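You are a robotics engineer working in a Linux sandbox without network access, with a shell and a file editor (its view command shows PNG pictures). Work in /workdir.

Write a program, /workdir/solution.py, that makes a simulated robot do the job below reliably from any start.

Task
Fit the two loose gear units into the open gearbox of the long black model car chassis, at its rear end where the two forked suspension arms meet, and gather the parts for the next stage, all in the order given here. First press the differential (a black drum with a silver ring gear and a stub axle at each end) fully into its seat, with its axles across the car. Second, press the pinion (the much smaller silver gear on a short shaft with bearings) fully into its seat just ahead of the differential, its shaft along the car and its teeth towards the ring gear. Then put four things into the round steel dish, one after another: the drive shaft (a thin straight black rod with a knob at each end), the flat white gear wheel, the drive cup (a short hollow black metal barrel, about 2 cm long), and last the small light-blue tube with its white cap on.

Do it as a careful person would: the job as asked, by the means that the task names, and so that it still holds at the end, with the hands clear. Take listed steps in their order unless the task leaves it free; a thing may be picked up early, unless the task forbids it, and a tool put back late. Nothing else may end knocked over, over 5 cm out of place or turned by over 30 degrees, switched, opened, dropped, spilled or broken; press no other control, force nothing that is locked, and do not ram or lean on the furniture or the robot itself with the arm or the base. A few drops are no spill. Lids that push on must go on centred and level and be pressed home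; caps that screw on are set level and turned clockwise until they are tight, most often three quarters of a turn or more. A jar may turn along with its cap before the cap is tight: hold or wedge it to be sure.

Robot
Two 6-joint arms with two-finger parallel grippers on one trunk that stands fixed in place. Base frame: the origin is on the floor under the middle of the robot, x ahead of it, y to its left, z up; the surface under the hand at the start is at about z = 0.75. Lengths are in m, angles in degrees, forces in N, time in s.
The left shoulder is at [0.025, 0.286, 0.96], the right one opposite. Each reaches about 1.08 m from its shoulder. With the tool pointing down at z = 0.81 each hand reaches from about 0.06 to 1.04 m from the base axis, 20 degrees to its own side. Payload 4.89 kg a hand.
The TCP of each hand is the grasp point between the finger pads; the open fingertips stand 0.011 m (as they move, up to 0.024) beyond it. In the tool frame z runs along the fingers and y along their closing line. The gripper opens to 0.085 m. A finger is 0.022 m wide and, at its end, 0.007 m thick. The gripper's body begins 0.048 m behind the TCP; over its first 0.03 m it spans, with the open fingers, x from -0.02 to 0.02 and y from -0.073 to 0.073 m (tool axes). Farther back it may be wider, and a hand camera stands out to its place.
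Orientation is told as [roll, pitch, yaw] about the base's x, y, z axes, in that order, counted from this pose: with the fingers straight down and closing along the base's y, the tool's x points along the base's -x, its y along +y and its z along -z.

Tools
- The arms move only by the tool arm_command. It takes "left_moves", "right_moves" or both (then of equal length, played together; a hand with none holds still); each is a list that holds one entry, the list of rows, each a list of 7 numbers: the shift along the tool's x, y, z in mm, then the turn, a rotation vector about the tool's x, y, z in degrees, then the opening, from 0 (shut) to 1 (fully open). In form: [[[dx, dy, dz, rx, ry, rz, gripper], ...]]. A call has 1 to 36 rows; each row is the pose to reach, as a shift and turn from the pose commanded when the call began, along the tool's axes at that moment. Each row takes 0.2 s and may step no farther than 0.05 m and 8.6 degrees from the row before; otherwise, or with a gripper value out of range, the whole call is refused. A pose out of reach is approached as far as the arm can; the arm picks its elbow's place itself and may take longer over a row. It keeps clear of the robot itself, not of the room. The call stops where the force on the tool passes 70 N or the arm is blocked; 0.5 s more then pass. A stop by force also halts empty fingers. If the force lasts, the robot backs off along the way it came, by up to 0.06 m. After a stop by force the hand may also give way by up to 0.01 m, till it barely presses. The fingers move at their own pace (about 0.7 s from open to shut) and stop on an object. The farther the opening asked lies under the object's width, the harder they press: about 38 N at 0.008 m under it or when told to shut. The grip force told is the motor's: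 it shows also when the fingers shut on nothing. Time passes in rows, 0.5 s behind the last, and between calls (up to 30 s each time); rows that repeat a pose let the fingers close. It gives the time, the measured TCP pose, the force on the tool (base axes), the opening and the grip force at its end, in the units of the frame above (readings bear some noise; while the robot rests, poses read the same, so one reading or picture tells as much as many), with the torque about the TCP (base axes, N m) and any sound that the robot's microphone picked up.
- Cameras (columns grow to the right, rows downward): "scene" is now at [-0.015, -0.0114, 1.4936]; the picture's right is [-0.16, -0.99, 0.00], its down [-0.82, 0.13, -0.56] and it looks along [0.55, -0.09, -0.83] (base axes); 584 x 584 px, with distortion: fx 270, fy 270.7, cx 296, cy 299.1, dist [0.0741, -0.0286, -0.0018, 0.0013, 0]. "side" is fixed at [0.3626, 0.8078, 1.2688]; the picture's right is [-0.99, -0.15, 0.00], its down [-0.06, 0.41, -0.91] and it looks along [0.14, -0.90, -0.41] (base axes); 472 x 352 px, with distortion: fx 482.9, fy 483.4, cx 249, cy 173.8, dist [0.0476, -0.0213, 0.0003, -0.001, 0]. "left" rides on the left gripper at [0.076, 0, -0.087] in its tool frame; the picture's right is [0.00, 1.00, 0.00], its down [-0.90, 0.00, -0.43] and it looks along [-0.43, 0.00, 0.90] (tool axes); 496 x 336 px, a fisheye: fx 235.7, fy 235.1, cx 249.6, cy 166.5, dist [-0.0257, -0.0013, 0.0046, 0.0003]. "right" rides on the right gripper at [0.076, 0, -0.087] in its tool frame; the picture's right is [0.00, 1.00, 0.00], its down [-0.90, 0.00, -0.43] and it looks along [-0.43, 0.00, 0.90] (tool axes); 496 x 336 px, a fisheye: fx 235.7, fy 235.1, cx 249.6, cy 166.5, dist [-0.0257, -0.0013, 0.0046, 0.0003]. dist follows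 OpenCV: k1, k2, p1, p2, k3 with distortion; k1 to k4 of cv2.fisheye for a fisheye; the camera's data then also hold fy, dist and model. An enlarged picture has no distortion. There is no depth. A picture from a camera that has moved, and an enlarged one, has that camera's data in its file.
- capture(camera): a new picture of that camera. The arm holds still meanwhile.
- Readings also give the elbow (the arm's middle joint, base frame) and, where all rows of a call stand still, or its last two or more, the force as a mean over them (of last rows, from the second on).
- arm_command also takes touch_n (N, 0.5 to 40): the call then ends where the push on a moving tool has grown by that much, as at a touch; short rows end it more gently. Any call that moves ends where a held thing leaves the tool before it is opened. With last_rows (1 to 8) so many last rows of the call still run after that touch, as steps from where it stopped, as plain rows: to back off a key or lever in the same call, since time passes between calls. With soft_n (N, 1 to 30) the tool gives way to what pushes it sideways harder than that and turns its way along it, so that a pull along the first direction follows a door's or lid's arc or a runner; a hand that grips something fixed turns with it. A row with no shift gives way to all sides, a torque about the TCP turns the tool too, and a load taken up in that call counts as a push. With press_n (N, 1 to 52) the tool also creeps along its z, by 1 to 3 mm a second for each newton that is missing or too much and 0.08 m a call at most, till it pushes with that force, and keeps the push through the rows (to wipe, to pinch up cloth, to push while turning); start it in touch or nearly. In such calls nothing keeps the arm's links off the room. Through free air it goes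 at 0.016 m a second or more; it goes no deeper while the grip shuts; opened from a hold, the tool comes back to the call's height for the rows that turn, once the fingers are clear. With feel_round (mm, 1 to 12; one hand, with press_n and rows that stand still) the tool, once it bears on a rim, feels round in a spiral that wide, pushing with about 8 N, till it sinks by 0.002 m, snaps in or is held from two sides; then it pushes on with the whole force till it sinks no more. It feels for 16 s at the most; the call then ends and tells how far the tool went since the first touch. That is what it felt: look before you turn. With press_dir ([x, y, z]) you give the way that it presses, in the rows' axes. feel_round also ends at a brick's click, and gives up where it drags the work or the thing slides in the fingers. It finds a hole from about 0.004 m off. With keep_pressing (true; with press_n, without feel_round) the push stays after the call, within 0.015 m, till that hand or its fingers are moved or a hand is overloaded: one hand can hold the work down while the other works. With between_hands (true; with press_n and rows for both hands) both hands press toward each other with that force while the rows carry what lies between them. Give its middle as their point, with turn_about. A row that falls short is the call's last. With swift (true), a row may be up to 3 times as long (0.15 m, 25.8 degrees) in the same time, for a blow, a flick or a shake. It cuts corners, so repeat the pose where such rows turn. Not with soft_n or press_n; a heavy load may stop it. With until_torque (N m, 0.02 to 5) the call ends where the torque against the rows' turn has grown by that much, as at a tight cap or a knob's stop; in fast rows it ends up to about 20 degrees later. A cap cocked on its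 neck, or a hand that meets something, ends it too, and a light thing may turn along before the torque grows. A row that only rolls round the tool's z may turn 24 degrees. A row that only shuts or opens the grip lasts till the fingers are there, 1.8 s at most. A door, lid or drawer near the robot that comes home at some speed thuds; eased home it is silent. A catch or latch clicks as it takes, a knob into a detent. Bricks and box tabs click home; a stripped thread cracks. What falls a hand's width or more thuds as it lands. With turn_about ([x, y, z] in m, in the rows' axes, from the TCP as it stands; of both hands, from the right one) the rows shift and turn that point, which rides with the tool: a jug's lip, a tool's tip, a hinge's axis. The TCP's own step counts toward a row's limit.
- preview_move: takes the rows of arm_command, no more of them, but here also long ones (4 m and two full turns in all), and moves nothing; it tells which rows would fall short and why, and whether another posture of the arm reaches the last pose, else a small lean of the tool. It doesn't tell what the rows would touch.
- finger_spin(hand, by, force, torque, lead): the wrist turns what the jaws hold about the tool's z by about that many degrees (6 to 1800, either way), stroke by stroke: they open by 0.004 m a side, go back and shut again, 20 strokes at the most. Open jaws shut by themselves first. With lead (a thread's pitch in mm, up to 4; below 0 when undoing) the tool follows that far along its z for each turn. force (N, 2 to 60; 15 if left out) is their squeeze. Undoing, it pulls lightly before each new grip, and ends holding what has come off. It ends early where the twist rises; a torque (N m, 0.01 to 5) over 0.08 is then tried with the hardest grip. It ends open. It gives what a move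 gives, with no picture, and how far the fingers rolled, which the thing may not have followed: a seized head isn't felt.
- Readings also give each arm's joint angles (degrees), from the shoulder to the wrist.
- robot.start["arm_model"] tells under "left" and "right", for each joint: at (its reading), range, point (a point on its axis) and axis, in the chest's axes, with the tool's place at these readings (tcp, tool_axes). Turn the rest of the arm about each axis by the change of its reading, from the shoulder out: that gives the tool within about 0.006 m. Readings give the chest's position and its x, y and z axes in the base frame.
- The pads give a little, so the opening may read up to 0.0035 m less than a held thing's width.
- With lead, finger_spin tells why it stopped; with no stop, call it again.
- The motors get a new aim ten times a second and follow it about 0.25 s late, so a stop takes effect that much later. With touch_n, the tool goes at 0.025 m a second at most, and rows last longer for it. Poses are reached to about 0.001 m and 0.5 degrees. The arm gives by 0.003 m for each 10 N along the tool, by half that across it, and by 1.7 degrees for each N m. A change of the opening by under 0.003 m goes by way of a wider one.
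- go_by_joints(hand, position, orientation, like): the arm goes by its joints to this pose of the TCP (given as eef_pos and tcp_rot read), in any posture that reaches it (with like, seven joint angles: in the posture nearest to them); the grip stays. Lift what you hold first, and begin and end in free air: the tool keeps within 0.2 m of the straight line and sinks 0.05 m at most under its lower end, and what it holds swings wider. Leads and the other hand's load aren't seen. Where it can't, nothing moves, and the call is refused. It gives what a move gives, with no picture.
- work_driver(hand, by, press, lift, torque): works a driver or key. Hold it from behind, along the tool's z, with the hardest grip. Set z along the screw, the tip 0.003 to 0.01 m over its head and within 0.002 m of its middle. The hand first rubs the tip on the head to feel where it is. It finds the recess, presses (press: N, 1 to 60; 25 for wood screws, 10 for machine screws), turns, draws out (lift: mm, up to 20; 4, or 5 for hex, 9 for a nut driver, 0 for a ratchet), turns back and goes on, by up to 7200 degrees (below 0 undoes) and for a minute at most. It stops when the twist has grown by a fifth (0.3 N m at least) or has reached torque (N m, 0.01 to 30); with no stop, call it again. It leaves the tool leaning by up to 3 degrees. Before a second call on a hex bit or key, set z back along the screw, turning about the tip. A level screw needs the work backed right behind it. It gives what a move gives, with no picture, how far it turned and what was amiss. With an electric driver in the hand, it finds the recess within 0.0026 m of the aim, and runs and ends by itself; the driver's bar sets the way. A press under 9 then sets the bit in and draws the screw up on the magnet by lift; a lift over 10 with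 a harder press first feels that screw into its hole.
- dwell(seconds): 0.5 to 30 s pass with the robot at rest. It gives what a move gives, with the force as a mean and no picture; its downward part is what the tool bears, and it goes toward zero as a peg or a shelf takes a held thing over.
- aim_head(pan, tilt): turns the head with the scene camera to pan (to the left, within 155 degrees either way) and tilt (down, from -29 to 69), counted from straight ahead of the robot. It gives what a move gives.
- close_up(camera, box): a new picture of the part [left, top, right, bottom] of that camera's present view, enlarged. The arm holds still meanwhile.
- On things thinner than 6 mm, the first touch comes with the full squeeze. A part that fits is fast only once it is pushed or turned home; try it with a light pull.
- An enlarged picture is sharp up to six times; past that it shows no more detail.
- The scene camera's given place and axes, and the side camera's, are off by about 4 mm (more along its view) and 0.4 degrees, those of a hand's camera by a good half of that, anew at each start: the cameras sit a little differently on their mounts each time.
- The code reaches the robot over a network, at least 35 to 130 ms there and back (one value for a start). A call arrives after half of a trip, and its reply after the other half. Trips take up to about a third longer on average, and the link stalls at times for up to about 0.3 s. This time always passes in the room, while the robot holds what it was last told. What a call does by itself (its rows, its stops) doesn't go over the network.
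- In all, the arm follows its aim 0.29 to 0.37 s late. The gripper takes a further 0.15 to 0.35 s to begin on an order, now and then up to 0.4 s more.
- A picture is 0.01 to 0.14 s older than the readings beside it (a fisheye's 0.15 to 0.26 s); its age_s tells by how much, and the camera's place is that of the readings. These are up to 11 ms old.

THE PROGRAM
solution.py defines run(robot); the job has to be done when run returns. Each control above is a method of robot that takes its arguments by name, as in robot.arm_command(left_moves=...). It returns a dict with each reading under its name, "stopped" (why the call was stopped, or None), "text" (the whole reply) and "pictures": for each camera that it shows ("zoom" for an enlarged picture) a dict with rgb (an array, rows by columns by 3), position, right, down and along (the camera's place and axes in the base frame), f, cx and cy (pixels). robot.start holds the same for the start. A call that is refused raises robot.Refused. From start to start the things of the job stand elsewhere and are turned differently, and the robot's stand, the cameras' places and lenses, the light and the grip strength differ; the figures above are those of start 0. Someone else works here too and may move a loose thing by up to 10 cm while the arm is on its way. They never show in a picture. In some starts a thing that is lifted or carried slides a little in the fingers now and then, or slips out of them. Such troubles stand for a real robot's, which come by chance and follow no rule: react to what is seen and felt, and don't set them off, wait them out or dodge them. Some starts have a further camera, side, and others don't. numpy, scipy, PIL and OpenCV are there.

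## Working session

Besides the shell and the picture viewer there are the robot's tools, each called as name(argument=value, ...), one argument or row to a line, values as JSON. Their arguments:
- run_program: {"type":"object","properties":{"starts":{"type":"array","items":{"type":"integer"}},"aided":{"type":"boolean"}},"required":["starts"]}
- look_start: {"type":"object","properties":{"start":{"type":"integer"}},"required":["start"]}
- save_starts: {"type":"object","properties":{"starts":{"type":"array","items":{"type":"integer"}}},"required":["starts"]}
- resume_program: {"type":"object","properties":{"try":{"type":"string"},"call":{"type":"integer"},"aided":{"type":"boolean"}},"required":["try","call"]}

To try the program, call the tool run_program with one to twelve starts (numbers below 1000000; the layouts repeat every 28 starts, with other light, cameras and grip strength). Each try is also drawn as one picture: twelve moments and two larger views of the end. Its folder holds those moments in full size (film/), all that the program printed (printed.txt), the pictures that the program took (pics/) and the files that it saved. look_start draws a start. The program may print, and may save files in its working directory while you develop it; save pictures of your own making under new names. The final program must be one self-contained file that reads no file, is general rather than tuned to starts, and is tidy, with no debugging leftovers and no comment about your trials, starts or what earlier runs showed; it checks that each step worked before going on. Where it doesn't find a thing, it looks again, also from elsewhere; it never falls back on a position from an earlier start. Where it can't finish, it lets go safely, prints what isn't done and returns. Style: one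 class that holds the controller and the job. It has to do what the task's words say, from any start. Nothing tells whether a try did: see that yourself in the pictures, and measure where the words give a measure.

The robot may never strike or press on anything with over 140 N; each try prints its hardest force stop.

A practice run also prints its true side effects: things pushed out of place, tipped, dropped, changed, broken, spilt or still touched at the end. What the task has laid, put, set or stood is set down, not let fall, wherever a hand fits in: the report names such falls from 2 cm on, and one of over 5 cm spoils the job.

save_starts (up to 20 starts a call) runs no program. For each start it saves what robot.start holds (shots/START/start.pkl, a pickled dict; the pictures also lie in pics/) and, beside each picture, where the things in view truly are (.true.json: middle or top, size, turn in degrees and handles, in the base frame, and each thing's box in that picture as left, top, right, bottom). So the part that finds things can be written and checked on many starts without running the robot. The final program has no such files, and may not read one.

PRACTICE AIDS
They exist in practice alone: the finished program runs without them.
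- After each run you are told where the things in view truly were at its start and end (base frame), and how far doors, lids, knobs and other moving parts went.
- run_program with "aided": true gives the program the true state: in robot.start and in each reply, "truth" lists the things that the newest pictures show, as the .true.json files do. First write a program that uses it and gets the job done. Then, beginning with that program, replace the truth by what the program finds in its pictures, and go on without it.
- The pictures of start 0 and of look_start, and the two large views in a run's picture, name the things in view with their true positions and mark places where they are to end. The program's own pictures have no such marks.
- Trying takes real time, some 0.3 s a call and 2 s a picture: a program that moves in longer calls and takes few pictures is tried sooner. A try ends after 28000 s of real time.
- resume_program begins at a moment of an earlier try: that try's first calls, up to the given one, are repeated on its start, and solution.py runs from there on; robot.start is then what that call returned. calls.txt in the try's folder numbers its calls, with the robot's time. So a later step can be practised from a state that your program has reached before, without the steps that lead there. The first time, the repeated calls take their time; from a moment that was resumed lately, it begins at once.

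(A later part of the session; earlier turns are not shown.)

run_program(
  starts=[1,3,4,8,22,26],
  aided=true,
)

```text
start 1: the program ran to its end; ended at 62 s after 56 calls; force stops 0; side effects: none; picture: runs/009_start1/film.png
truly, at the start (base frame, m): model car chassis middle [0.893, -0.221, 0.766], turned -179.0 degrees; drive shaft middle [0.472, -0.268, 0.753], turned -33.0 degrees; steel parts dish middle [0.376, -0.036, 0.76], turned 151.0 degrees; spur gear middle [0.331, -0.192, 0.752], turned 63.0 degrees; drive cup middle [0.804, 0.082, 0.756], turned 47.0 degrees; thread lock tube middle [0.729, 0.188, 0.756], turned 39.0 degrees; small screwdriver middle [0.635, 0.264, 0.758], turned 7.0 degrees; gearbox cover middle [0.738, -0.232, 0.761], turned 176.0 degrees; crown gear middle [0.617, -0.1, 0.765], turned to -0.0 degrees (shut 0.0, open 360.0); differential middle [0.614, -0.1, 0.764], turned 180.0 degrees; hub carrier middle [0.568, -0.514, 0.766], turned -70.0 degrees; 3 mm silver hex key middle [0.612, 0.309, 0.751], turned -10.0 degrees; model rear wing middle [0.74, -0.45, 0.781], turned -6.0 degrees; white cap middle [0.71, 0.211, 0.758], turned 39.0 degrees; pinion shaft middle [0.6, 0.001, 0.756], turned to -0.0 degrees (shut 0.0, open 360.0); hub carrier middle [0.567, -0.561, 0.766], turned -120.0 degrees
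truly, at the end (base frame, m): model car chassis middle [0.893, -0.221, 0.766], turned -179.0 degrees; drive shaft middle [0.472, -0.268, 0.753], turned -33.0 degrees; steel parts dish middle [0.376, -0.036, 0.76], turned 151.0 degrees; spur gear middle [0.331, -0.192, 0.752], turned 63.0 degrees; drive cup middle [0.804, 0.082, 0.756], turned 47.0 degrees; thread lock tube middle [0.729, 0.188, 0.756], turned 39.0 degrees; hub carrier middle [0.567, -0.561, 0.766], turned -120.0 degrees; parts scale tare button middle [0.579, 0.495, 0.769], slid to -0.0 (shut 0.0, open 0.002); model shock absorber middle [0.567, -0.615, 0.757], turned -90.0 degrees; instruction sheet middle [0.385, 0.65, 0.75], its own corners [[0.273, 0.713, 0.75], [0.288, 0.565, 0.75], [0.497, 0.587, 0.75], [0.482, 0.735, 0.75]], 100% lying open; hub carrier middle [0.568, -0.514, 0.766], turned -70.0 degrees; model shock absorber middle [0.567, -0.65, 0.757], turned -90.0 degrees; shock absorber rod middle [0.592, -0.615, 0.757], slid to -0.0 (shut 0.0, open 0.011); shock absorber rod middle [0.592, -0.65, 0.757], slid to -0.0 (shut 0.0, open 0.011); tester switch middle [0.64, -0.59, 0.78], slid to 0.0 (shut 0.0, open 0.01); tester knob middle [0.67, -0.595, 0.782], turned to 45.0 degrees (shut 0.0, open 135.0)
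truly, parts that move: crown gear turns from 0 (shut) to 360 (open) degrees: -0 at the start, -0 to -0 on the way, -0 at the end; pinion shaft turns from 0 (shut) to 360 (open) degrees: -0 at the start, -0 to -0 on the way, -0 at the end; parts scale tare button slides from 0 (shut) to 2 (open) mm: -0 at the start, -0 to -0 on the way, -0 at the end; shock absorber rod slides from 0 (shut) to 11 (open) mm: -0 at the start, -0 to -0 on the way, -0 at the end; tester switch slides from 0 (shut) to 10 (open) mm: 0 at the start, 0 to 0 on the way, 0 at the end; tester knob turns from 0 (shut) to 135 (open) degrees: 45 at the start, 45 to 45 on the way, 45 at the end; right suspension arm turns from 0 (shut) to 22 (open) degrees: -0 at the start, -0 to -0 on the way, -0 at the end; left suspension arm turns from 0 (shut) to 22 (open) degrees: -0 at the start, -0 to -0 on the way, -0 at the end
6, -0.01, -0.02] w 0.0852 0.0 None []
shaft 23.5 [0.4991, -0.2662, 0.8726] [0.2, -0.2, -0.1] F [0.0, -0.5, -0.2] T [0.02, -0.03, 0.03] w 0.0852 0.0 None []
dish 29.4 [0.4056, -0.0364, 0.8827] [-0.1, 0.0, 0.0] F [0.0, 0.7, -0.5] T [0.01, 0.0, 0.02] w 0.0852 0.0 None []
gear 41.9 [0.3648, -0.1953, 0.8722] [0.1, 0.0, 0.0] F [-0.6, -0.4, 0.0] T [-0.01, -0.01, 0.0] w 0.0852 0.1 None []
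cup 49.3 [0.8288, 0.0837, 0.8773] [-0.3, 0.2, 0.2] F [0.4, -0.6, 0.5] T [0.02, 0.0, -0.04] w 0.0852 0.1 None []
tube 54.8 [0.7578, 0.1889, 0.8776] [0.0, -0.3, 0.2] F [0.0, -0.1, 0.0] T [0.03, -0.03, 0.03] w 0.0852 0.1 None []
['stopped', 'text', '3.78 times; it has an f, cx and cy of its own', 'truth', 'pictures'] 3.78 times; it has an f, cx and cy of its own {'position': array([0.3733, 0.5541, 1.0855]), 'right': array([-0.0009,  1.    , -0.0067]), 'down': array([0.9008, 0.0037, 0.4342]), 'along': array([ 0.4342, -0.0056, -0.9008]), 'f': 890.5, 'cx': 686.8, 'cy': 433.2, 'age_s': 0.169, 'rgb': (496, 496, 3)}

start 3: the program ran to its end; ended at 66 s after 56 calls; force stops 0; side effects: none; picture: runs/009_start3/film.png
truly, at the start (base frame, m): model car chassis middle [0.893, -0.221, 0.766], turned -179.0 degrees; drive shaft middle [0.518, -0.308, 0.753], turned 30.0 degrees; steel parts dish middle [0.437, -0.084, 0.76], turned 90.0 degrees; spur gear middle [0.344, -0.269, 0.752], turned -37.0 degrees; drive cup middle [0.804, 0.082, 0.756], turned 47.0 degrees; thread lock tube middle [0.729, 0.188, 0.756], turned 39.0 degrees; white cap middle [0.71, 0.211, 0.758], turned 39.0 degrees; small screwdriver middle [0.635, 0.264, 0.758], turned 7.0 degrees; 3 mm silver hex key middle [0.612, 0.309, 0.751], turned -10.0 degrees; cocktail stick middle [0.773, 0.192, 0.751], turned -18.0 degrees; hub carrier middle [0.568, -0.514, 0.766], turned -70.0 degrees; 2 mm black hex key middle [0.7, 0.025, 0.751], turned -102.0 degrees; art brush middle [0.665, 0.38, 0.755], turned 2.0 degrees; cocktail stick middle [0.835, 0.225, 0.751], turned -59.0 degrees; pinion shaft middle [0.6, 0.001, 0.756], turned to -0.0 degrees (shut 0.0, open 360.0);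 pinion in its bearings middle [0.6, 0.0, 0.756], turned -180.0 degrees
truly, at the end (base frame, m): model car chassis middle [0.893, -0.221, 0.766], turned -179.0 degrees; drive shaft middle [0.518, -0.308, 0.753], turned 30.0 degrees; steel parts dish middle [0.437, -0.084, 0.76], turned 90.0 degrees; spur gear middle [0.344, -0.269, 0.752], turned -37.0 degrees; drive cup middle [0.804, 0.082, 0.756], turned 47.0 degrees; thread lock tube middle [0.729, 0.188, 0.756], turned 39.0 degrees; parts scale tare button middle [0.579, 0.495, 0.769], slid to -0.0 (shut 0.0, open 0.002); hub carrier middle [0.567, -0.561, 0.766], turned -120.0 degrees; model shock absorber middle [0.567, -0.615, 0.757], turned -90.0 degrees; instruction sheet middle [0.385, 0.65, 0.75], its own corners [[0.273, 0.713, 0.75], [0.288, 0.565, 0.75], [0.497, 0.587, 0.75], [0.482, 0.735, 0.75]], 100% lying open; hub carrier middle [0.568, -0.514, 0.766], turned -70.0 degrees; model shock absorber middle [0.567, -0.65, 0.757], turned -90.0 degrees; shock absorber rod middle [0.592, -0.615, 0.757], slid to -0.0 (shut 0.0, open 0.011); tester knob middle [0.67, -0.595, 0.782], turned to 45.0 degrees (shut 0.0, open 135.0); parts scale middle [0.665, 0.55, 0.759], turned -90.0 degrees; servo tester middle [0.681, -0.595, 0.763], turned -90.0 degrees
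truly, parts that move: pinion shaft turns from 0 (shut) to 360 (open) degrees: -0 at the start, -0 to -0 on the way, -0 at the end; parts scale tare button slides from 0 (shut) to 2 (open) mm: -0 at the start, -0 to -0 on the way, -0 at the end; crown gear turns from 0 (shut) to 360 (open) degrees: -0 at the start, -0 to -0 on the way, -0 at the end; shock absorber rod slides from 0 (shut) to 11 (open) mm: -0 at the start, -0 to -0 on the way, -0 at the end; tester switch slides from 0 (shut) to 10 (open) mm: 0 at the start, 0 to 0 on the way, 0 at the end; tester knob turns from 0 (shut) to 135 (open) degrees: 45 at the start, 45 to 45 on the way, 45 at the end; right suspension arm turns from 0 (shut) to 22 (open) degrees: -0 at the start, -0 to -0 on the way, -0 at the end; left suspension arm turns from 0 (shut) to 22 (open) degrees: -0 at the start, -0 to -0 on the way, -0 at the end
04, 0.01, -0.04] w 0.0853 0.1 None []
shaft 26.1 [0.5491, -0.3076, 0.8744] [-0.3, 0.1, 0.1] F [0.0, 0.1, -0.4] T [-0.02, -0.02, 0.02] w 0.0853 0.0 None []
dish 32.5 [0.4615, -0.0834, 0.8785] [0.1, 0.2, 0.0] F [-0.7, 0.1, 0.4] T [-0.01, -0.01, 0.01] w 0.0853 0.1 None []
gear 45.7 [0.3765, -0.271, 0.8724] [0.1, 0.0, 0.0] F [-0.1, -0.3, 0.8] T [0.02, 0.01, -0.01] w 0.0854 0.1 None []
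cup 53.3 [0.8335, 0.0825, 0.878] [0.1, 0.0, 0.3] F [1.0, 0.1, -0.7] T [0.0, 0.01, -0.02] w 0.0854 0.0 None []
tube 58.7 [0.7572, 0.1894, 0.8736] [-0.2, 0.0, 0.3] F [-0.5, 0.3, -0.6] T [-0.02, -0.04, 0.02] w 0.0854 0.1 None []
['stopped', 'text', '3.78 times; it has an f, cx and cy of its own', 'truth', 'pictures'] 3.78 times; it has an f, cx and cy of its own {'position': array([0.3754, 0.5529, 1.0883]), 'right': array([-0.0002,  1.    , -0.006 ]), 'down': array([0.9028, 0.0028, 0.43  ]), 'along': array([ 0.43  , -0.0053, -0.9028]), 'f': 890.5, 'cx': 686.8, 'cy': 433.2, 'age_s': 0.153, 'rgb': (496, 496, 3)}

start 4: the program ran to its end; ended at 65 s after 56 calls; force stops 0; side effects: none; picture: runs/009_start4/film.png
truly, at the start (base frame, m): model car chassis middle [0.843, -0.171, 0.766], turned -179.0 degrees; drive shaft middle [0.426, -0.194, 0.753], turned -95.0 degrees; steel parts dish middle [0.412, 0.085, 0.76], turned -140.0 degrees; spur gear middle [0.367, -0.22, 0.752], turned -103.0 degrees; drive cup middle [0.754, 0.132, 0.756], turned 47.0 degrees; thread lock tube middle [0.679, 0.238, 0.756], turned 39.0 degrees; gearbox cover middle [0.688, -0.182, 0.761], turned 176.0 degrees; pinion shaft middle [0.55, 0.051, 0.756], turned to -0.0 degrees (shut 0.0, open 360.0); pinion in its bearings middle [0.55, 0.05, 0.756], turned 180.0 degrees; model rear wing middle [0.69, -0.4, 0.781], turned -6.0 degrees; steel washer middle [0.43, 0.104, 0.755], turned -100.0 degrees; steel washer middle [0.44, 0.085, 0.755], turned -140.0 degrees; small screwdriver middle [0.585, 0.314, 0.758], turned 7.0 degrees; 2 mm black hex key middle [0.65, 0.075, 0.751], turned -102.0 degrees; white cap middle [0.66, 0.261, 0.758], turned 39.0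 degrees; crown gear middle [0.567, -0.05, 0.765], turned to -0.0 degrees (shut 0.0, open 360.0)
truly, at the end (base frame, m): model car chassis middle [0.843, -0.171, 0.766], turned -179.0 degrees; drive shaft middle [0.426, -0.194, 0.753], turned -95.0 degrees; steel parts dish middle [0.412, 0.085, 0.76], turned -140.0 degrees; spur gear middle [0.367, -0.22, 0.752], turned -103.0 degrees; drive cup middle [0.754, 0.132, 0.756], turned 47.0 degrees; thread lock tube middle [0.679, 0.238, 0.756], turned 39.0 degrees; wheel nut middle [0.515, -0.51, 0.78], turned -120.0 degrees; parts scale tare button middle [0.529, 0.545, 0.769], slid to -0.0 (shut 0.0, open 0.002); model shock absorber middle [0.516, -0.565, 0.757], turned -90.0 degrees; model shock absorber middle [0.516, -0.6, 0.757], turned -90.0 degrees; shock absorber rod middle [0.542, -0.565, 0.757], slid to -0.0 (shut 0.0, open 0.011); shock absorber rod middle [0.542, -0.6, 0.757], slid to -0.0 (shut 0.0, open 0.011); hub carrier middle [0.517, -0.512, 0.766], turned -120.0 degrees; tester switch middle [0.59, -0.54, 0.78], slid to 0.0 (shut 0.0, open 0.01); tester knob middle [0.62, -0.545, 0.782], turned to 45.0 degrees (shut 0.0, open 135.0); hub carrier middle [0.518, -0.464, 0.766], turned -70.0 degrees
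truly, parts that move: pinion shaft turns from 0 (shut) to 360 (open) degrees: -0 at the start, -0 to -0 on the way, -0 at the end; crown gear turns from 0 (shut) to 360 (open) degrees: -0 at the start, -0 to -0 on the way, -0 at the end; parts scale tare button slides from 0 (shut) to 2 (open) mm: -0 at the start, -0 to -0 on the way, -0 at the end; shock absorber rod slides from 0 (shut) to 11 (open) mm: -0 at the start, -0 to -0 on the way, -0 at the end; tester switch slides from 0 (shut) to 10 (open) mm: 0 at the start, 0 to 0 on the way, 0 at the end; tester knob turns from 0 (shut) to 135 (open) degrees: 45 at the start, 45 to 45 on the way, 45 at the end; right suspension arm turns from 0 (shut) to 22 (open) degrees: -0 at the start, -0 to -0 on the way, -0 at the end; left suspension arm turns from 0 (shut) to 22 (open) degrees: -0 at the start, -0 to -0 on the way, -0 at the end
 [-0.03, 0.03, 0.03] w 0.0849 0.0 None []
shaft 24.6 [0.4579, -0.1925, 0.8722] [0.0, 0.0, 0.0] F [-0.7, 0.7, 0.5] T [0.0, 0.02, 0.0] w 0.0849 0.0 None []
dish 30.9 [0.4418, 0.0866, 0.8789] [-0.3, -0.1, 0.2] F [-0.3, 0.0, -0.7] T [-0.04, -0.03, -0.02] w 0.0849 0.1 None []
gear 44.3 [0.3966, -0.2194, 0.874] [0.1, 0.0, 0.0] F [0.4, 0.2, 0.2] T [-0.04, -0.03, 0.01] w 0.0852 0.1 None []
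cup 51.9 [0.7822, 0.1317, 0.8739] [-0.2, 0.2, 0.1] F [-0.3, -0.1, 1.0] T [0.0, 0.0, -0.02] w 0.0852 0.1 None []
tube 57.6 [0.7078, 0.2388, 0.877] [0.0, 0.1, 0.2] F [0.1, -0.2, -1.0] T [-0.01, -0.03, 0.0] w 0.0852 0.0 None []
['stopped', 'text', '3.78 times; it has an f, cx and cy of its own', 'truth', 'pictures'] 3.78 times; it has an f, cx and cy of its own {'position': array([0.3751, 0.5532, 1.0843]), 'right': array([0.0019, 1.    , 0.0007]), 'down': array([ 0.9001, -0.002 ,  0.4356]), 'along': array([ 0.4356, -0.0002, -0.9001]), 'f': 890.5, 'cx': 686.8, 'cy': 433.2, 'age_s': 0.169, 'rgb': (496, 496, 3)}

start 8: the program ran to its end; ended at 58 s after 56 calls; force stops 0; side effects: none; picture: runs/009_start8/film.png
truly, at the start (base frame, m): model car chassis middle [0.843, -0.271, 0.766], turned -179.0 degrees; drive shaft middle [0.419, -0.193, 0.753], turned 128.0 degrees; steel parts dish middle [0.451, -0.01, 0.76], turned -23.0 degrees; spur gear middle [0.261, -0.242, 0.752], turned -12.0 degrees; drive cup middle [0.754, 0.032, 0.756], turned 47.0 degrees; thread lock tube middle [0.679, 0.138, 0.756], turned 39.0 degrees; white cap middle [0.66, 0.161, 0.758], turned 39.0 degrees; small screwdriver middle [0.585, 0.214, 0.758], turned 7.0 degrees; 3 mm silver hex key middle [0.562, 0.259, 0.751], turned -10.0 degrees; art brush middle [0.615, 0.33, 0.755], turned 2.0 degrees; cocktail stick middle [0.723, 0.142, 0.751], turned -18.0 degrees; grease pot lid middle [0.75, 0.37, 0.779], turned -80.0 degrees; art brush middle [0.6, 0.358, 0.755], turned -1.0 degrees; cocktail stick middle [0.785, 0.175, 0.751], turned -59.0 degrees; cocktail stick middle [0.8, 0.18, 0.751], turned -50.0 degrees; model rear wing middle [0.69, -0.5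, 0.781], turned -6.0 degrees
truly, at the end (base frame, m): model car chassis middle [0.843, -0.271, 0.766], turned -179.0 degrees; drive shaft middle [0.419, -0.193, 0.753], turned 128.0 degrees; steel parts dish middle [0.451, -0.01, 0.76], turned -23.0 degrees; spur gear middle [0.261, -0.242, 0.752], turned -12.0 degrees; drive cup middle [0.754, 0.032, 0.756], turned 47.0 degrees; thread lock tube middle [0.679, 0.138, 0.756], turned 39.0 degrees; hub carrier middle [0.518, -0.564, 0.766], turned -70.0 degrees; hub carrier middle [0.517, -0.612, 0.766], turned -120.0 degrees; tester switch middle [0.59, -0.64, 0.78], slid to 0.0 (shut 0.0, open 0.01); model shock absorber middle [0.516, -0.665, 0.757], turned -90.0 degrees; parts scale tare button middle [0.529, 0.445, 0.769], slid to -0.0 (shut 0.0, open 0.002); shock absorber rod middle [0.542, -0.665, 0.757], slid to -0.0 (shut 0.0, open 0.011); model shock absorber middle [0.516, -0.7, 0.757], turned -90.0 degrees; tester knob middle [0.62, -0.645, 0.782], turned to 45.0 degrees (shut 0.0, open 135.0); instruction sheet middle [0.335, 0.6, 0.75], its own corners [[0.223, 0.663, 0.75], [0.238, 0.515, 0.75], [0.447, 0.537, 0.75], [0.432, 0.684, 0.75]], 100% lying open; shock absorber rod middle [0.542, -0.7, 0.757], slid to -0.0 (shut 0.0, open 0.011)
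truly, parts that move: parts scale tare button slides from 0 (shut) to 2 (open) mm: -0 at the start, -0 to -0 on the way, -0 at the end; crown gear turns from 0 (shut) to 360 (open) degrees: -0 at the start, -0 to -0 on the way, -0 at the end; tester switch slides from 0 (shut) to 10 (open) mm: 0 at the start, 0 to 0 on the way, 0 at the end; shock absorber rod slides from 0 (shut) to 11 (open) mm: -0 at the start, -0 to -0 on the way, -0 at the end; tester knob turns from 0 (shut) to 135 (open) degrees: 45 at the start, 45 to 45 on the way, 45 at the end; pinion shaft turns from 0 (shut) to 360 (open) degrees: -0 at the start, -0 to -0 on the way, -0 at the end; right suspension arm turns from 0 (shut) to 22 (open) degrees: -0 at the start, -0 to -0 on the way, -0 at the end; left suspension arm turns from 0 (shut) to 22 (open) degrees: -0 at the start, -0 to -0 on the way, -0 at the end
h 26.8 [0.48, -0.0096, 0.8797] [-0.2, 0.3, 0.2] F [-0.3, -1.1, 0.5] T [-0.01, 0.0, -0.03] w 0.0854 0.0 None []
REACH
gear 39.1 [0.2926, -0.2309, 0.8737] [0.1, 0.0, 0.0] F [-0.4, 0.2, -0.1] T [-0.03, 0.01, -0.02] w 0.0852 0.1 None ['left hand out of reach, approached as far as the arm can: row 21 (row 21: the arm would meet the other arm; short by 0.009 m and 0.0 degrees)']
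REACH
cup 45.7 [0.7863, 0.0264, 0.8731] [0.0, 0.1, 0.0] F [0.5, -0.1, -0.6] T [-0.01, 0.01, 0.01] w 0.0852 0.0 None []
tube 51.0 [0.7085, 0.1411, 0.8727] [0.1, 0.1, 0.2] F [0.0, 0.1, -0.4] T [-0.01, -0.01, -0.02] w 0.0852 0.1 None []
['stopped', 'text', '3.78 times; it has an f, cx and cy of its own', 'truth', 'pictures'] 3.78 times; it has an f, cx and cy of its own {'position': array([0.3731, 0.5472, 1.086 ]), 'right': array([-0.0025,  1.    , -0.0002]), 'down': array([0.9008, 0.0022, 0.4341]), 'along': array([ 0.4341,  0.0009, -0.9008]), 'f': 890.5, 'cx': 686.8, 'cy': 433.2, 'age_s': 0.193, 'rgb': (496, 496, 3)}

start 22: the program ran to its end; ended at 59 s after 56 calls; force stops 0; side effects: none; picture: runs/009_start22/film.png
truly, at the start (base frame, m): model car chassis middle [0.943, -0.171, 0.766], turned -179.0 degrees; drive shaft middle [0.47, -0.136, 0.753], turned -34.0 degrees; steel parts dish middle [0.525, -0.004, 0.76], turned -160.0 degrees; spur gear middle [0.45, -0.262, 0.752], turned 117.0 degrees; drive cup middle [0.854, 0.132, 0.756], turned 47.0 degrees; thread lock tube middle [0.779, 0.238, 0.756], turned 39.0 degrees; small screwdriver middle [0.685, 0.314, 0.758], turned 7.0 degrees; white cap middle [0.76, 0.261, 0.758], turned 39.0 degrees; 3 mm silver hex key middle [0.662, 0.359, 0.751], turned -10.0 degrees; 2 mm black hex key middle [0.75, 0.075, 0.751], turned -102.0 degrees; pinion shaft middle [0.65, 0.051, 0.756], turned to -0.0 degrees (shut 0.0, open 360.0); pinion in its bearings middle [0.65, 0.05, 0.756], turned 180.0 degrees; art brush middle [0.715, 0.43, 0.755], turned 2.0 degrees; crown gear middle [0.667, -0.05, 0.765], turned to -0.0 degrees (shut 0.0, open 360.0); differential middle [0.664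, -0.05, 0.764], turned 180.0 degrees; art brush middle [0.7, 0.458, 0.755], turned -1.0 degrees
truly, at the end (base frame, m): model car chassis middle [0.943, -0.171, 0.766], turned -179.0 degrees; drive shaft middle [0.47, -0.136, 0.753], turned -34.0 degrees; steel parts dish middle [0.525, -0.004, 0.76], turned -160.0 degrees; spur gear middle [0.45, -0.262, 0.752], turned 117.0 degrees; drive cup middle [0.854, 0.132, 0.756], turned 47.0 degrees; thread lock tube middle [0.779, 0.238, 0.756], turned 39.0 degrees; instruction sheet middle [0.435, 0.7, 0.75], its own corners [[0.323, 0.763, 0.75], [0.338, 0.615, 0.75], [0.547, 0.637, 0.75], [0.532, 0.784, 0.75]], 100% lying open; parts scale tare button middle [0.629, 0.545, 0.769], slid to -0.0 (shut 0.0, open 0.002); model shock absorber middle [0.616, -0.565, 0.757], turned -90.0 degrees; model shock absorber middle [0.616, -0.6, 0.757], turned -90.0 degrees; hub carrier middle [0.617, -0.512, 0.766], turned -120.0 degrees; hub carrier middle [0.618, -0.464, 0.766], turned -70.0 degrees; tester knob middle [0.72, -0.545, 0.782], turned to 45.0 degrees (shut 0.0, open 135.0); narrow model wheel middle [0.625, -0.785, 0.771], turned -40.0 degrees; parts scale middle [0.715, 0.6, 0.759], turned -90.0 degrees; art brush middle [0.7, 0.458, 0.755], turned -1.0 degrees
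truly, parts that move: pinion shaft turns from 0 (shut) to 360 (open) degrees: -0 at the start, -0 to -0 on the way, -0 at the end; crown gear turns from 0 (shut) to 360 (open) degrees: -0 at the start, -0 to -0 on the way, -0 at the end; parts scale tare button slides from 0 (shut) to 2 (open) mm: -0 at the start, -0 to -0 on the way, -0 at the end; shock absorber rod slides from 0 (shut) to 11 (open) mm: -0 at the start, -0 to -0 on the way, -0 at the end; tester switch slides from 0 (shut) to 10 (open) mm: 0 at the start, 0 to 0 on the way, 0 at the end; tester knob turns from 0 (shut) to 135 (open) degrees: 45 at the start, 45 to 45 on the way, 45 at the end; right suspension arm turns from 0 (shut) to 22 (open) degrees: -0 at the start, -0 to -0 on the way, -0 at the end; left suspension arm turns from 0 (shut) to 22 (open) degrees: -0 at the start, -0 to -0 on the way, -0 at the end
[0.02, -0.02, 0.0] w 0.0851 0.1 None []
shaft 22.3 [0.5001, -0.1352, 0.8729] [-0.1, -0.1, -0.2] F [-0.2, 0.0, 0.2] T [0.01, 0.02, -0.02] w 0.0851 0.0 None []
dish 27.6 [0.554, -0.0052, 0.8796] [-0.2, 0.2, 0.0] F [-0.2, 0.1, -0.5] T [-0.01, 0.02, 0.01] w 0.0851 0.1 None []
gear 39.8 [0.4779, -0.2604, 0.8739] [0.2, 0.0, 0.0] F [-0.4, 0.0, 0.2] T [0.0, 0.02, 0.06] w 0.0854 0.0 None []
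cup 46.9 [0.8827, 0.1328, 0.8774] [-0.1, 0.0, 0.0] F [-0.5, 0.1, 0.0] T [-0.02, 0.04, 0.02] w 0.0854 0.1 None []
tube 51.9 [0.8084, 0.239, 0.8774] [0.1, 0.1, 0.1] F [-0.1, -0.4, 0.8] T [0.02, 0.0, -0.02] w 0.0854 0.0 None []
['stopped', 'text', '3.78 times; it has an f, cx and cy of its own', 'truth', 'pictures'] 3.78 times; it has an f, cx and cy of its own {'position': array([0.3728, 0.5486, 1.0848]), 'right': array([-0.0028,  1.    , -0.0082]), 'down': array([0.9022, 0.0061, 0.4312]), 'along': array([ 0.4312, -0.0062, -0.9022]), 'f': 890.5, 'cx': 686.8, 'cy': 433.2, 'age_s': 0.173, 'rgb': (496, 496, 3)}

start 26: the program ran to its end; ended at 64 s after 56 calls; force stops 0; side effects: none; picture: runs/009_start26/film.png
truly, at the start (base frame, m): model car chassis middle [0.877, -0.193, 0.766], turned 176.0 degrees; drive shaft middle [0.45, -0.093, 0.753], turned 38.0 degrees; steel parts dish middle [0.392, 0.071, 0.76], turned 148.0 degrees; spur gear middle [0.334, -0.147, 0.752], turned -157.0 degrees; drive cup middle [0.754, 0.132, 0.756], turned 47.0 degrees; thread lock tube middle [0.679, 0.238, 0.756], turned 39.0 degrees; gearbox cover middle [0.688, -0.182, 0.761], turned 176.0 degrees; model rear wing middle [0.69, -0.4, 0.781], turned -6.0 degrees; small screwdriver middle [0.585, 0.314, 0.758], turned 7.0 degrees; crown gear middle [0.567, -0.05, 0.765], turned to -0.0 degrees (shut 0.0, open 360.0); differential middle [0.564, -0.05, 0.764], turned 180.0 degrees; white cap middle [0.66, 0.261, 0.758], turned 39.0 degrees; hub carrier middle [0.518, -0.464, 0.766], turned -70.0 degrees; 3 mm silver hex key middle [0.562, 0.359, 0.751], turned -10.0 degrees; pinion shaft middle [0.55, 0.051, 0.756], turned to -0.0 degrees (shut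 0.0, open 360.0); pinion in its bearings middle [0.55, 0.05, 0.756], turned 180.0 degrees
truly, at the end (base frame, m): model car chassis middle [0.877, -0.193, 0.766], turned 176.0 degrees; drive shaft middle [0.45, -0.093, 0.753], turned 38.0 degrees; steel parts dish middle [0.392, 0.071, 0.76], turned 148.0 degrees; spur gear middle [0.334, -0.147, 0.752], turned -157.0 degrees; drive cup middle [0.754, 0.132, 0.756], turned 47.0 degrees; thread lock tube middle [0.679, 0.238, 0.756], turned 39.0 degrees; parts scale tare button middle [0.529, 0.545, 0.769], slid to -0.0 (shut 0.0, open 0.002); model shock absorber middle [0.516, -0.565, 0.757], turned -90.0 degrees; model shock absorber middle [0.516, -0.6, 0.757], turned -90.0 degrees; shock absorber rod middle [0.542, -0.565, 0.757], slid to -0.0 (shut 0.0, open 0.011); shock absorber rod middle [0.542, -0.6, 0.757], slid to -0.0 (shut 0.0, open 0.011); hub carrier middle [0.517, -0.512, 0.766], turned -120.0 degrees; tester switch middle [0.59, -0.54, 0.78], slid to 0.0 (shut 0.0, open 0.01); hub carrier middle [0.518, -0.464, 0.766], turned -70.0 degrees; tester knob middle [0.62, -0.545, 0.782], turned to 45.0 degrees (shut 0.0, open 135.0); parts scale middle [0.615, 0.6, 0.759], turned -90.0 degrees
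truly, parts that move: crown gear turns from 0 (shut) to 360 (open) degrees: -0 at the start, -0 to -0 on the way, -0 at the end; pinion shaft turns from 0 (shut) to 360 (open) degrees: -0 at the start, -0 to -0 on the way, -0 at the end; parts scale tare button slides from 0 (shut) to 2 (open) mm: -0 at the start, -0 to -0 on the way, -0 at the end; shock absorber rod slides from 0 (shut) to 11 (open) mm: -0 at the start, -0 to -0 on the way, -0 at the end; tester switch slides from 0 (shut) to 10 (open) mm: 0 at the start, 0 to 0 on the way, 0 at the end; tester knob turns from 0 (shut) to 135 (open) degrees: 45 at the start, 45 to 45 on the way, 45 at the end; right suspension arm turns from 0 (shut) to 22 (open) degrees: -0 at the start, -0 to -0 on the way, -0 at the end; left suspension arm turns from 0 (shut) to 22 (open) degrees: -0 at the start, -0 to -0 on the way, -0 at the end
.02, 0.01, 0.01] w 0.0852 0.1 None []
shaft 25.3 [0.479, -0.0954, 0.8722] [0.2, -0.4, 0.3] F [-0.8, -0.8, -0.6] T [0.01, 0.0, -0.01] w 0.0852 0.1 None []
dish 30.9 [0.422, 0.07, 0.8785] [-0.2, -0.2, 0.3] F [0.8, -0.5, 0.1] T [-0.01, -0.01, -0.04] w 0.0852 0.0 None []
gear 43.4 [0.3627, -0.1456, 0.8727] [0.2, 0.0, 0.0] F [0.4, -1.5, -0.4] T [0.02, 0.02, -0.05] w 0.0852 0.0 None []
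cup 51.0 [0.7839, 0.1301, 0.8772] [-0.2, -0.2, 0.0] F [0.2, -0.2, -0.1] T [0.01, 0.0, 0.01] w 0.0852 0.0 None []
tube 56.5 [0.7106, 0.2394, 0.8751] [-0.2, 0.1, 0.1] F [-1.2, -0.2, 0.2] T [0.0, 0.02, -0.03] w 0.0852 0.1 None []
['stopped', 'text', '3.78 times; it has an f, cx and cy of its own', 'truth', 'pictures'] 3.78 times; it has an f, cx and cy of its own {'position': array([0.3736, 0.5471, 1.0903]), 'right': array([-0.0048,  1.    ,  0.0043]), 'down': array([0.9033, 0.0025, 0.4289]), 'along': array([ 0.4289,  0.0059, -0.9033]), 'f': 890.5, 'cx': 686.8, 'cy': 433.2, 'age_s': 0.232, 'rgb': (496, 496, 3)}
```

```bash
cd /workdir; ls; ls dev runs; cat dev/base.py dev/x.py
```

```text
dev
pics
runs
shots
solution.py
start0
v
dev:
ba.py
ba2.py
base.py
cams.py
e1.py
e2.py
e3.py
e4.py
e5.py
e6.py
e7.py
lst.py
meas.py
meas2.py
mont.py
x.py

runs:
003_start0
004_start0
005_start0
006_start0
007_start0
008_start1
008_start22
008_start3
008_start5
009_start1
009_start22
009_start26
009_start3
009_start4
009_start8
import numpy as np, cv2, pickle, json
from scipy.spatial.transform import Rotation as Rot
R0=np.diag([-1.,1.,-1.])
def rpy2R(r): return Rot.from_euler('xyz',r,degrees=True).as_matrix()@R0
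def R2rpy(R): return Rot.from_matrix(R@R0.T).as_euler('xyz',degrees=True)
def project(pic,P):
    P=np.asarray(P,float); d=P-np.asarray(pic['position'])
    x=d@np.asarray(pic['right']); y=d@np.asarray(pic['down']); z=d@np.asarray(pic['along'])
    f=pic['f']; fy=pic.get('fy',f) or f; k=pic.get('dist'); m=pic.get('model')
    if m=='fisheye':
        r=np.hypot(x,y)+1e-12; th=np.arctan2(r,z); t2=th*th
        s=th*(1+t2*(k[0]+t2*(k[1]+t2*(k[2]+t2*k[3]))))/r; u=x*s; v=y*s
    else:
        u=x/z; v=y/z
        if k is not None and m=='radial':
            r2=u*u+v*v; g=1+r2*(k[0]+r2*(k[1]+r2*k[4]))
            u,v=u*g+2*k[2]*u*v+k[3]*(r2+2*u*u), v*g+k[2]*(r2+2*v*v)+2*k[3]*u*v
    return np.stack([f*u+pic['cx'],fy*v+pic['cy']],-1)
class B:
    def __init__(s,robot):
        s.r=robot; s.last=robot.start; s.grip={h:min(1,robot.start[h+'_width']/0.085) for h in('left','right')}; s.n=0
    def pose(s,h): return np.array(s.last[h+'_eef_pos']),rpy2R(s.last[h+'_tcp_rot'])
    def cmd(s,h,rows,**kw):
        s.last=s.r.arm_command(**{h+'_moves':[[[float(v) for v in r] for r in rows]]},**kw); return s.last
    def move(s,h,p,R=None,grip=None,step=0.04,turn=8,**kw):
        if grip is not None: s.grip[h]=grip
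        while True:
            p0,Ra=s.pose(h); Rb=Ra if R is None else R
            d=Ra.T@(np.asarray(p)-p0); w=Rot.from_matrix(Ra.T@Rb).as_rotvec(degrees=True)
            n=max(1,int(np.ceil(max(np.linalg.norm(d)/step,np.linalg.norm(w)/turn))))
            rows=[[*(d*1000*i/n),*(w*i/n),s.grip[h]] for i in range(1,min(n,36)+1)]
            o=s.cmd(h,rows,**kw)
            if n<=36 or o['stopped']: return o
    def save(s,name,pic):
        pickle.dump({'pic':pic,'read':{k:v for k,v in s.last.items() if k!='pictures'}},open(name+'.pkl','wb'))
        cv2.imwrite(name+'.png',pic['rgb'][...,::-1])
    def cap(s,c,name=None):
        o=s.r.capture(camera=c); pic=o['pictures'][c]; s.truth=o.get('truth')
        if name: s.save(name,pic)
        return pic
    def zoom(s,c,pic,P,half,name=None):
        u,v=project(pic,P); H,W=pic['rgb'].shape[:2]
        hx,hy=(half,half) if np.isscalar(half) else half
        u=min(max(u,hx),W-hx); v=min(max(v,hy),H-hy)
        o=s.r.close_up(camera=c,box=[int(u-hx),int(v-hy),int(u+hx),int(v+hy)]); z=o['pictures']['zoom']; s.truth=o.get('truth')
        if name: s.save(name,z)
        return z
np.set_printoptions(precision=4,suppress=True,linewidth=200)
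def tip(w): return 0.0241-0.057+np.sqrt(0.057**2-(w/2-0.0055)**2)
def Rz(a): return Rot.from_euler('z',a,degrees=True).as_matrix()
def Ry(a): return Rot.from_euler('y',a,degrees=True).as_matrix()
def Rx(a): return Rot.from_euler('x',a,degrees=True).as_matrix()
UP=np.array([0,0,1.])
class X(B):
    h='right'
    def go(s,p,R=None,grip=None,fine=True,**kw):
        o=s.move(s.h,p,R,grip,**kw); es=[]
        for i in range(3 if fine else 0):
            q,Q=s.pose(s.h); e=np.linalg.norm(q-p); a=0 if R is None else np.degrees(Rot.from_matrix(Q.T@R).magnitude()); es.append((round(e*1000,2),round(a,2)))
            if e<0.0003 and a<0.2: break
            o=s.move(s.h,p,R)
        if 'out of reach' in o['text']: print('REACH')
        return o
    def say(s,tag):
        o=s.last;h=s.h
        extra=[l for l in o['text'].split('\n') if not l.startswith(('left_','right_','chest','head','time')) and 'joints allow' not in l]
        print(tag,o['time'],o[h+'_eef_pos'],o[h+'_tcp_rot'],'F',o.get(h+'_mean force',o[h+'_wrist_force']),'T',o[h+'_wrist_torque'],'w',o[h+'_width'],o[h+'_finger_force'],o['stopped'],extra)
    def jaws(s,w):
        s.grip[s.h]=w/0.085; s.cmd(s.h,[[0,0,0,0,0,0,w/0.085]]*3); s.say('jaws')
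    def look(s,name,P,half=60,names=('differential','crown gear','pinion in its bearings','pinion shaft','model car chassis')):
        p=s.cap(s.h); z=s.zoom(s.h,p,P,half,name)
        for t in s.truth or []:
            if t['name'] in names: print('    ',name,{k:v for k,v in t.items() if k in('name','centre','yaw','tilt','axis','pivot','now')})
    def dwell(s,t=0.5): s.last=s.r.dwell(seconds=t)
```

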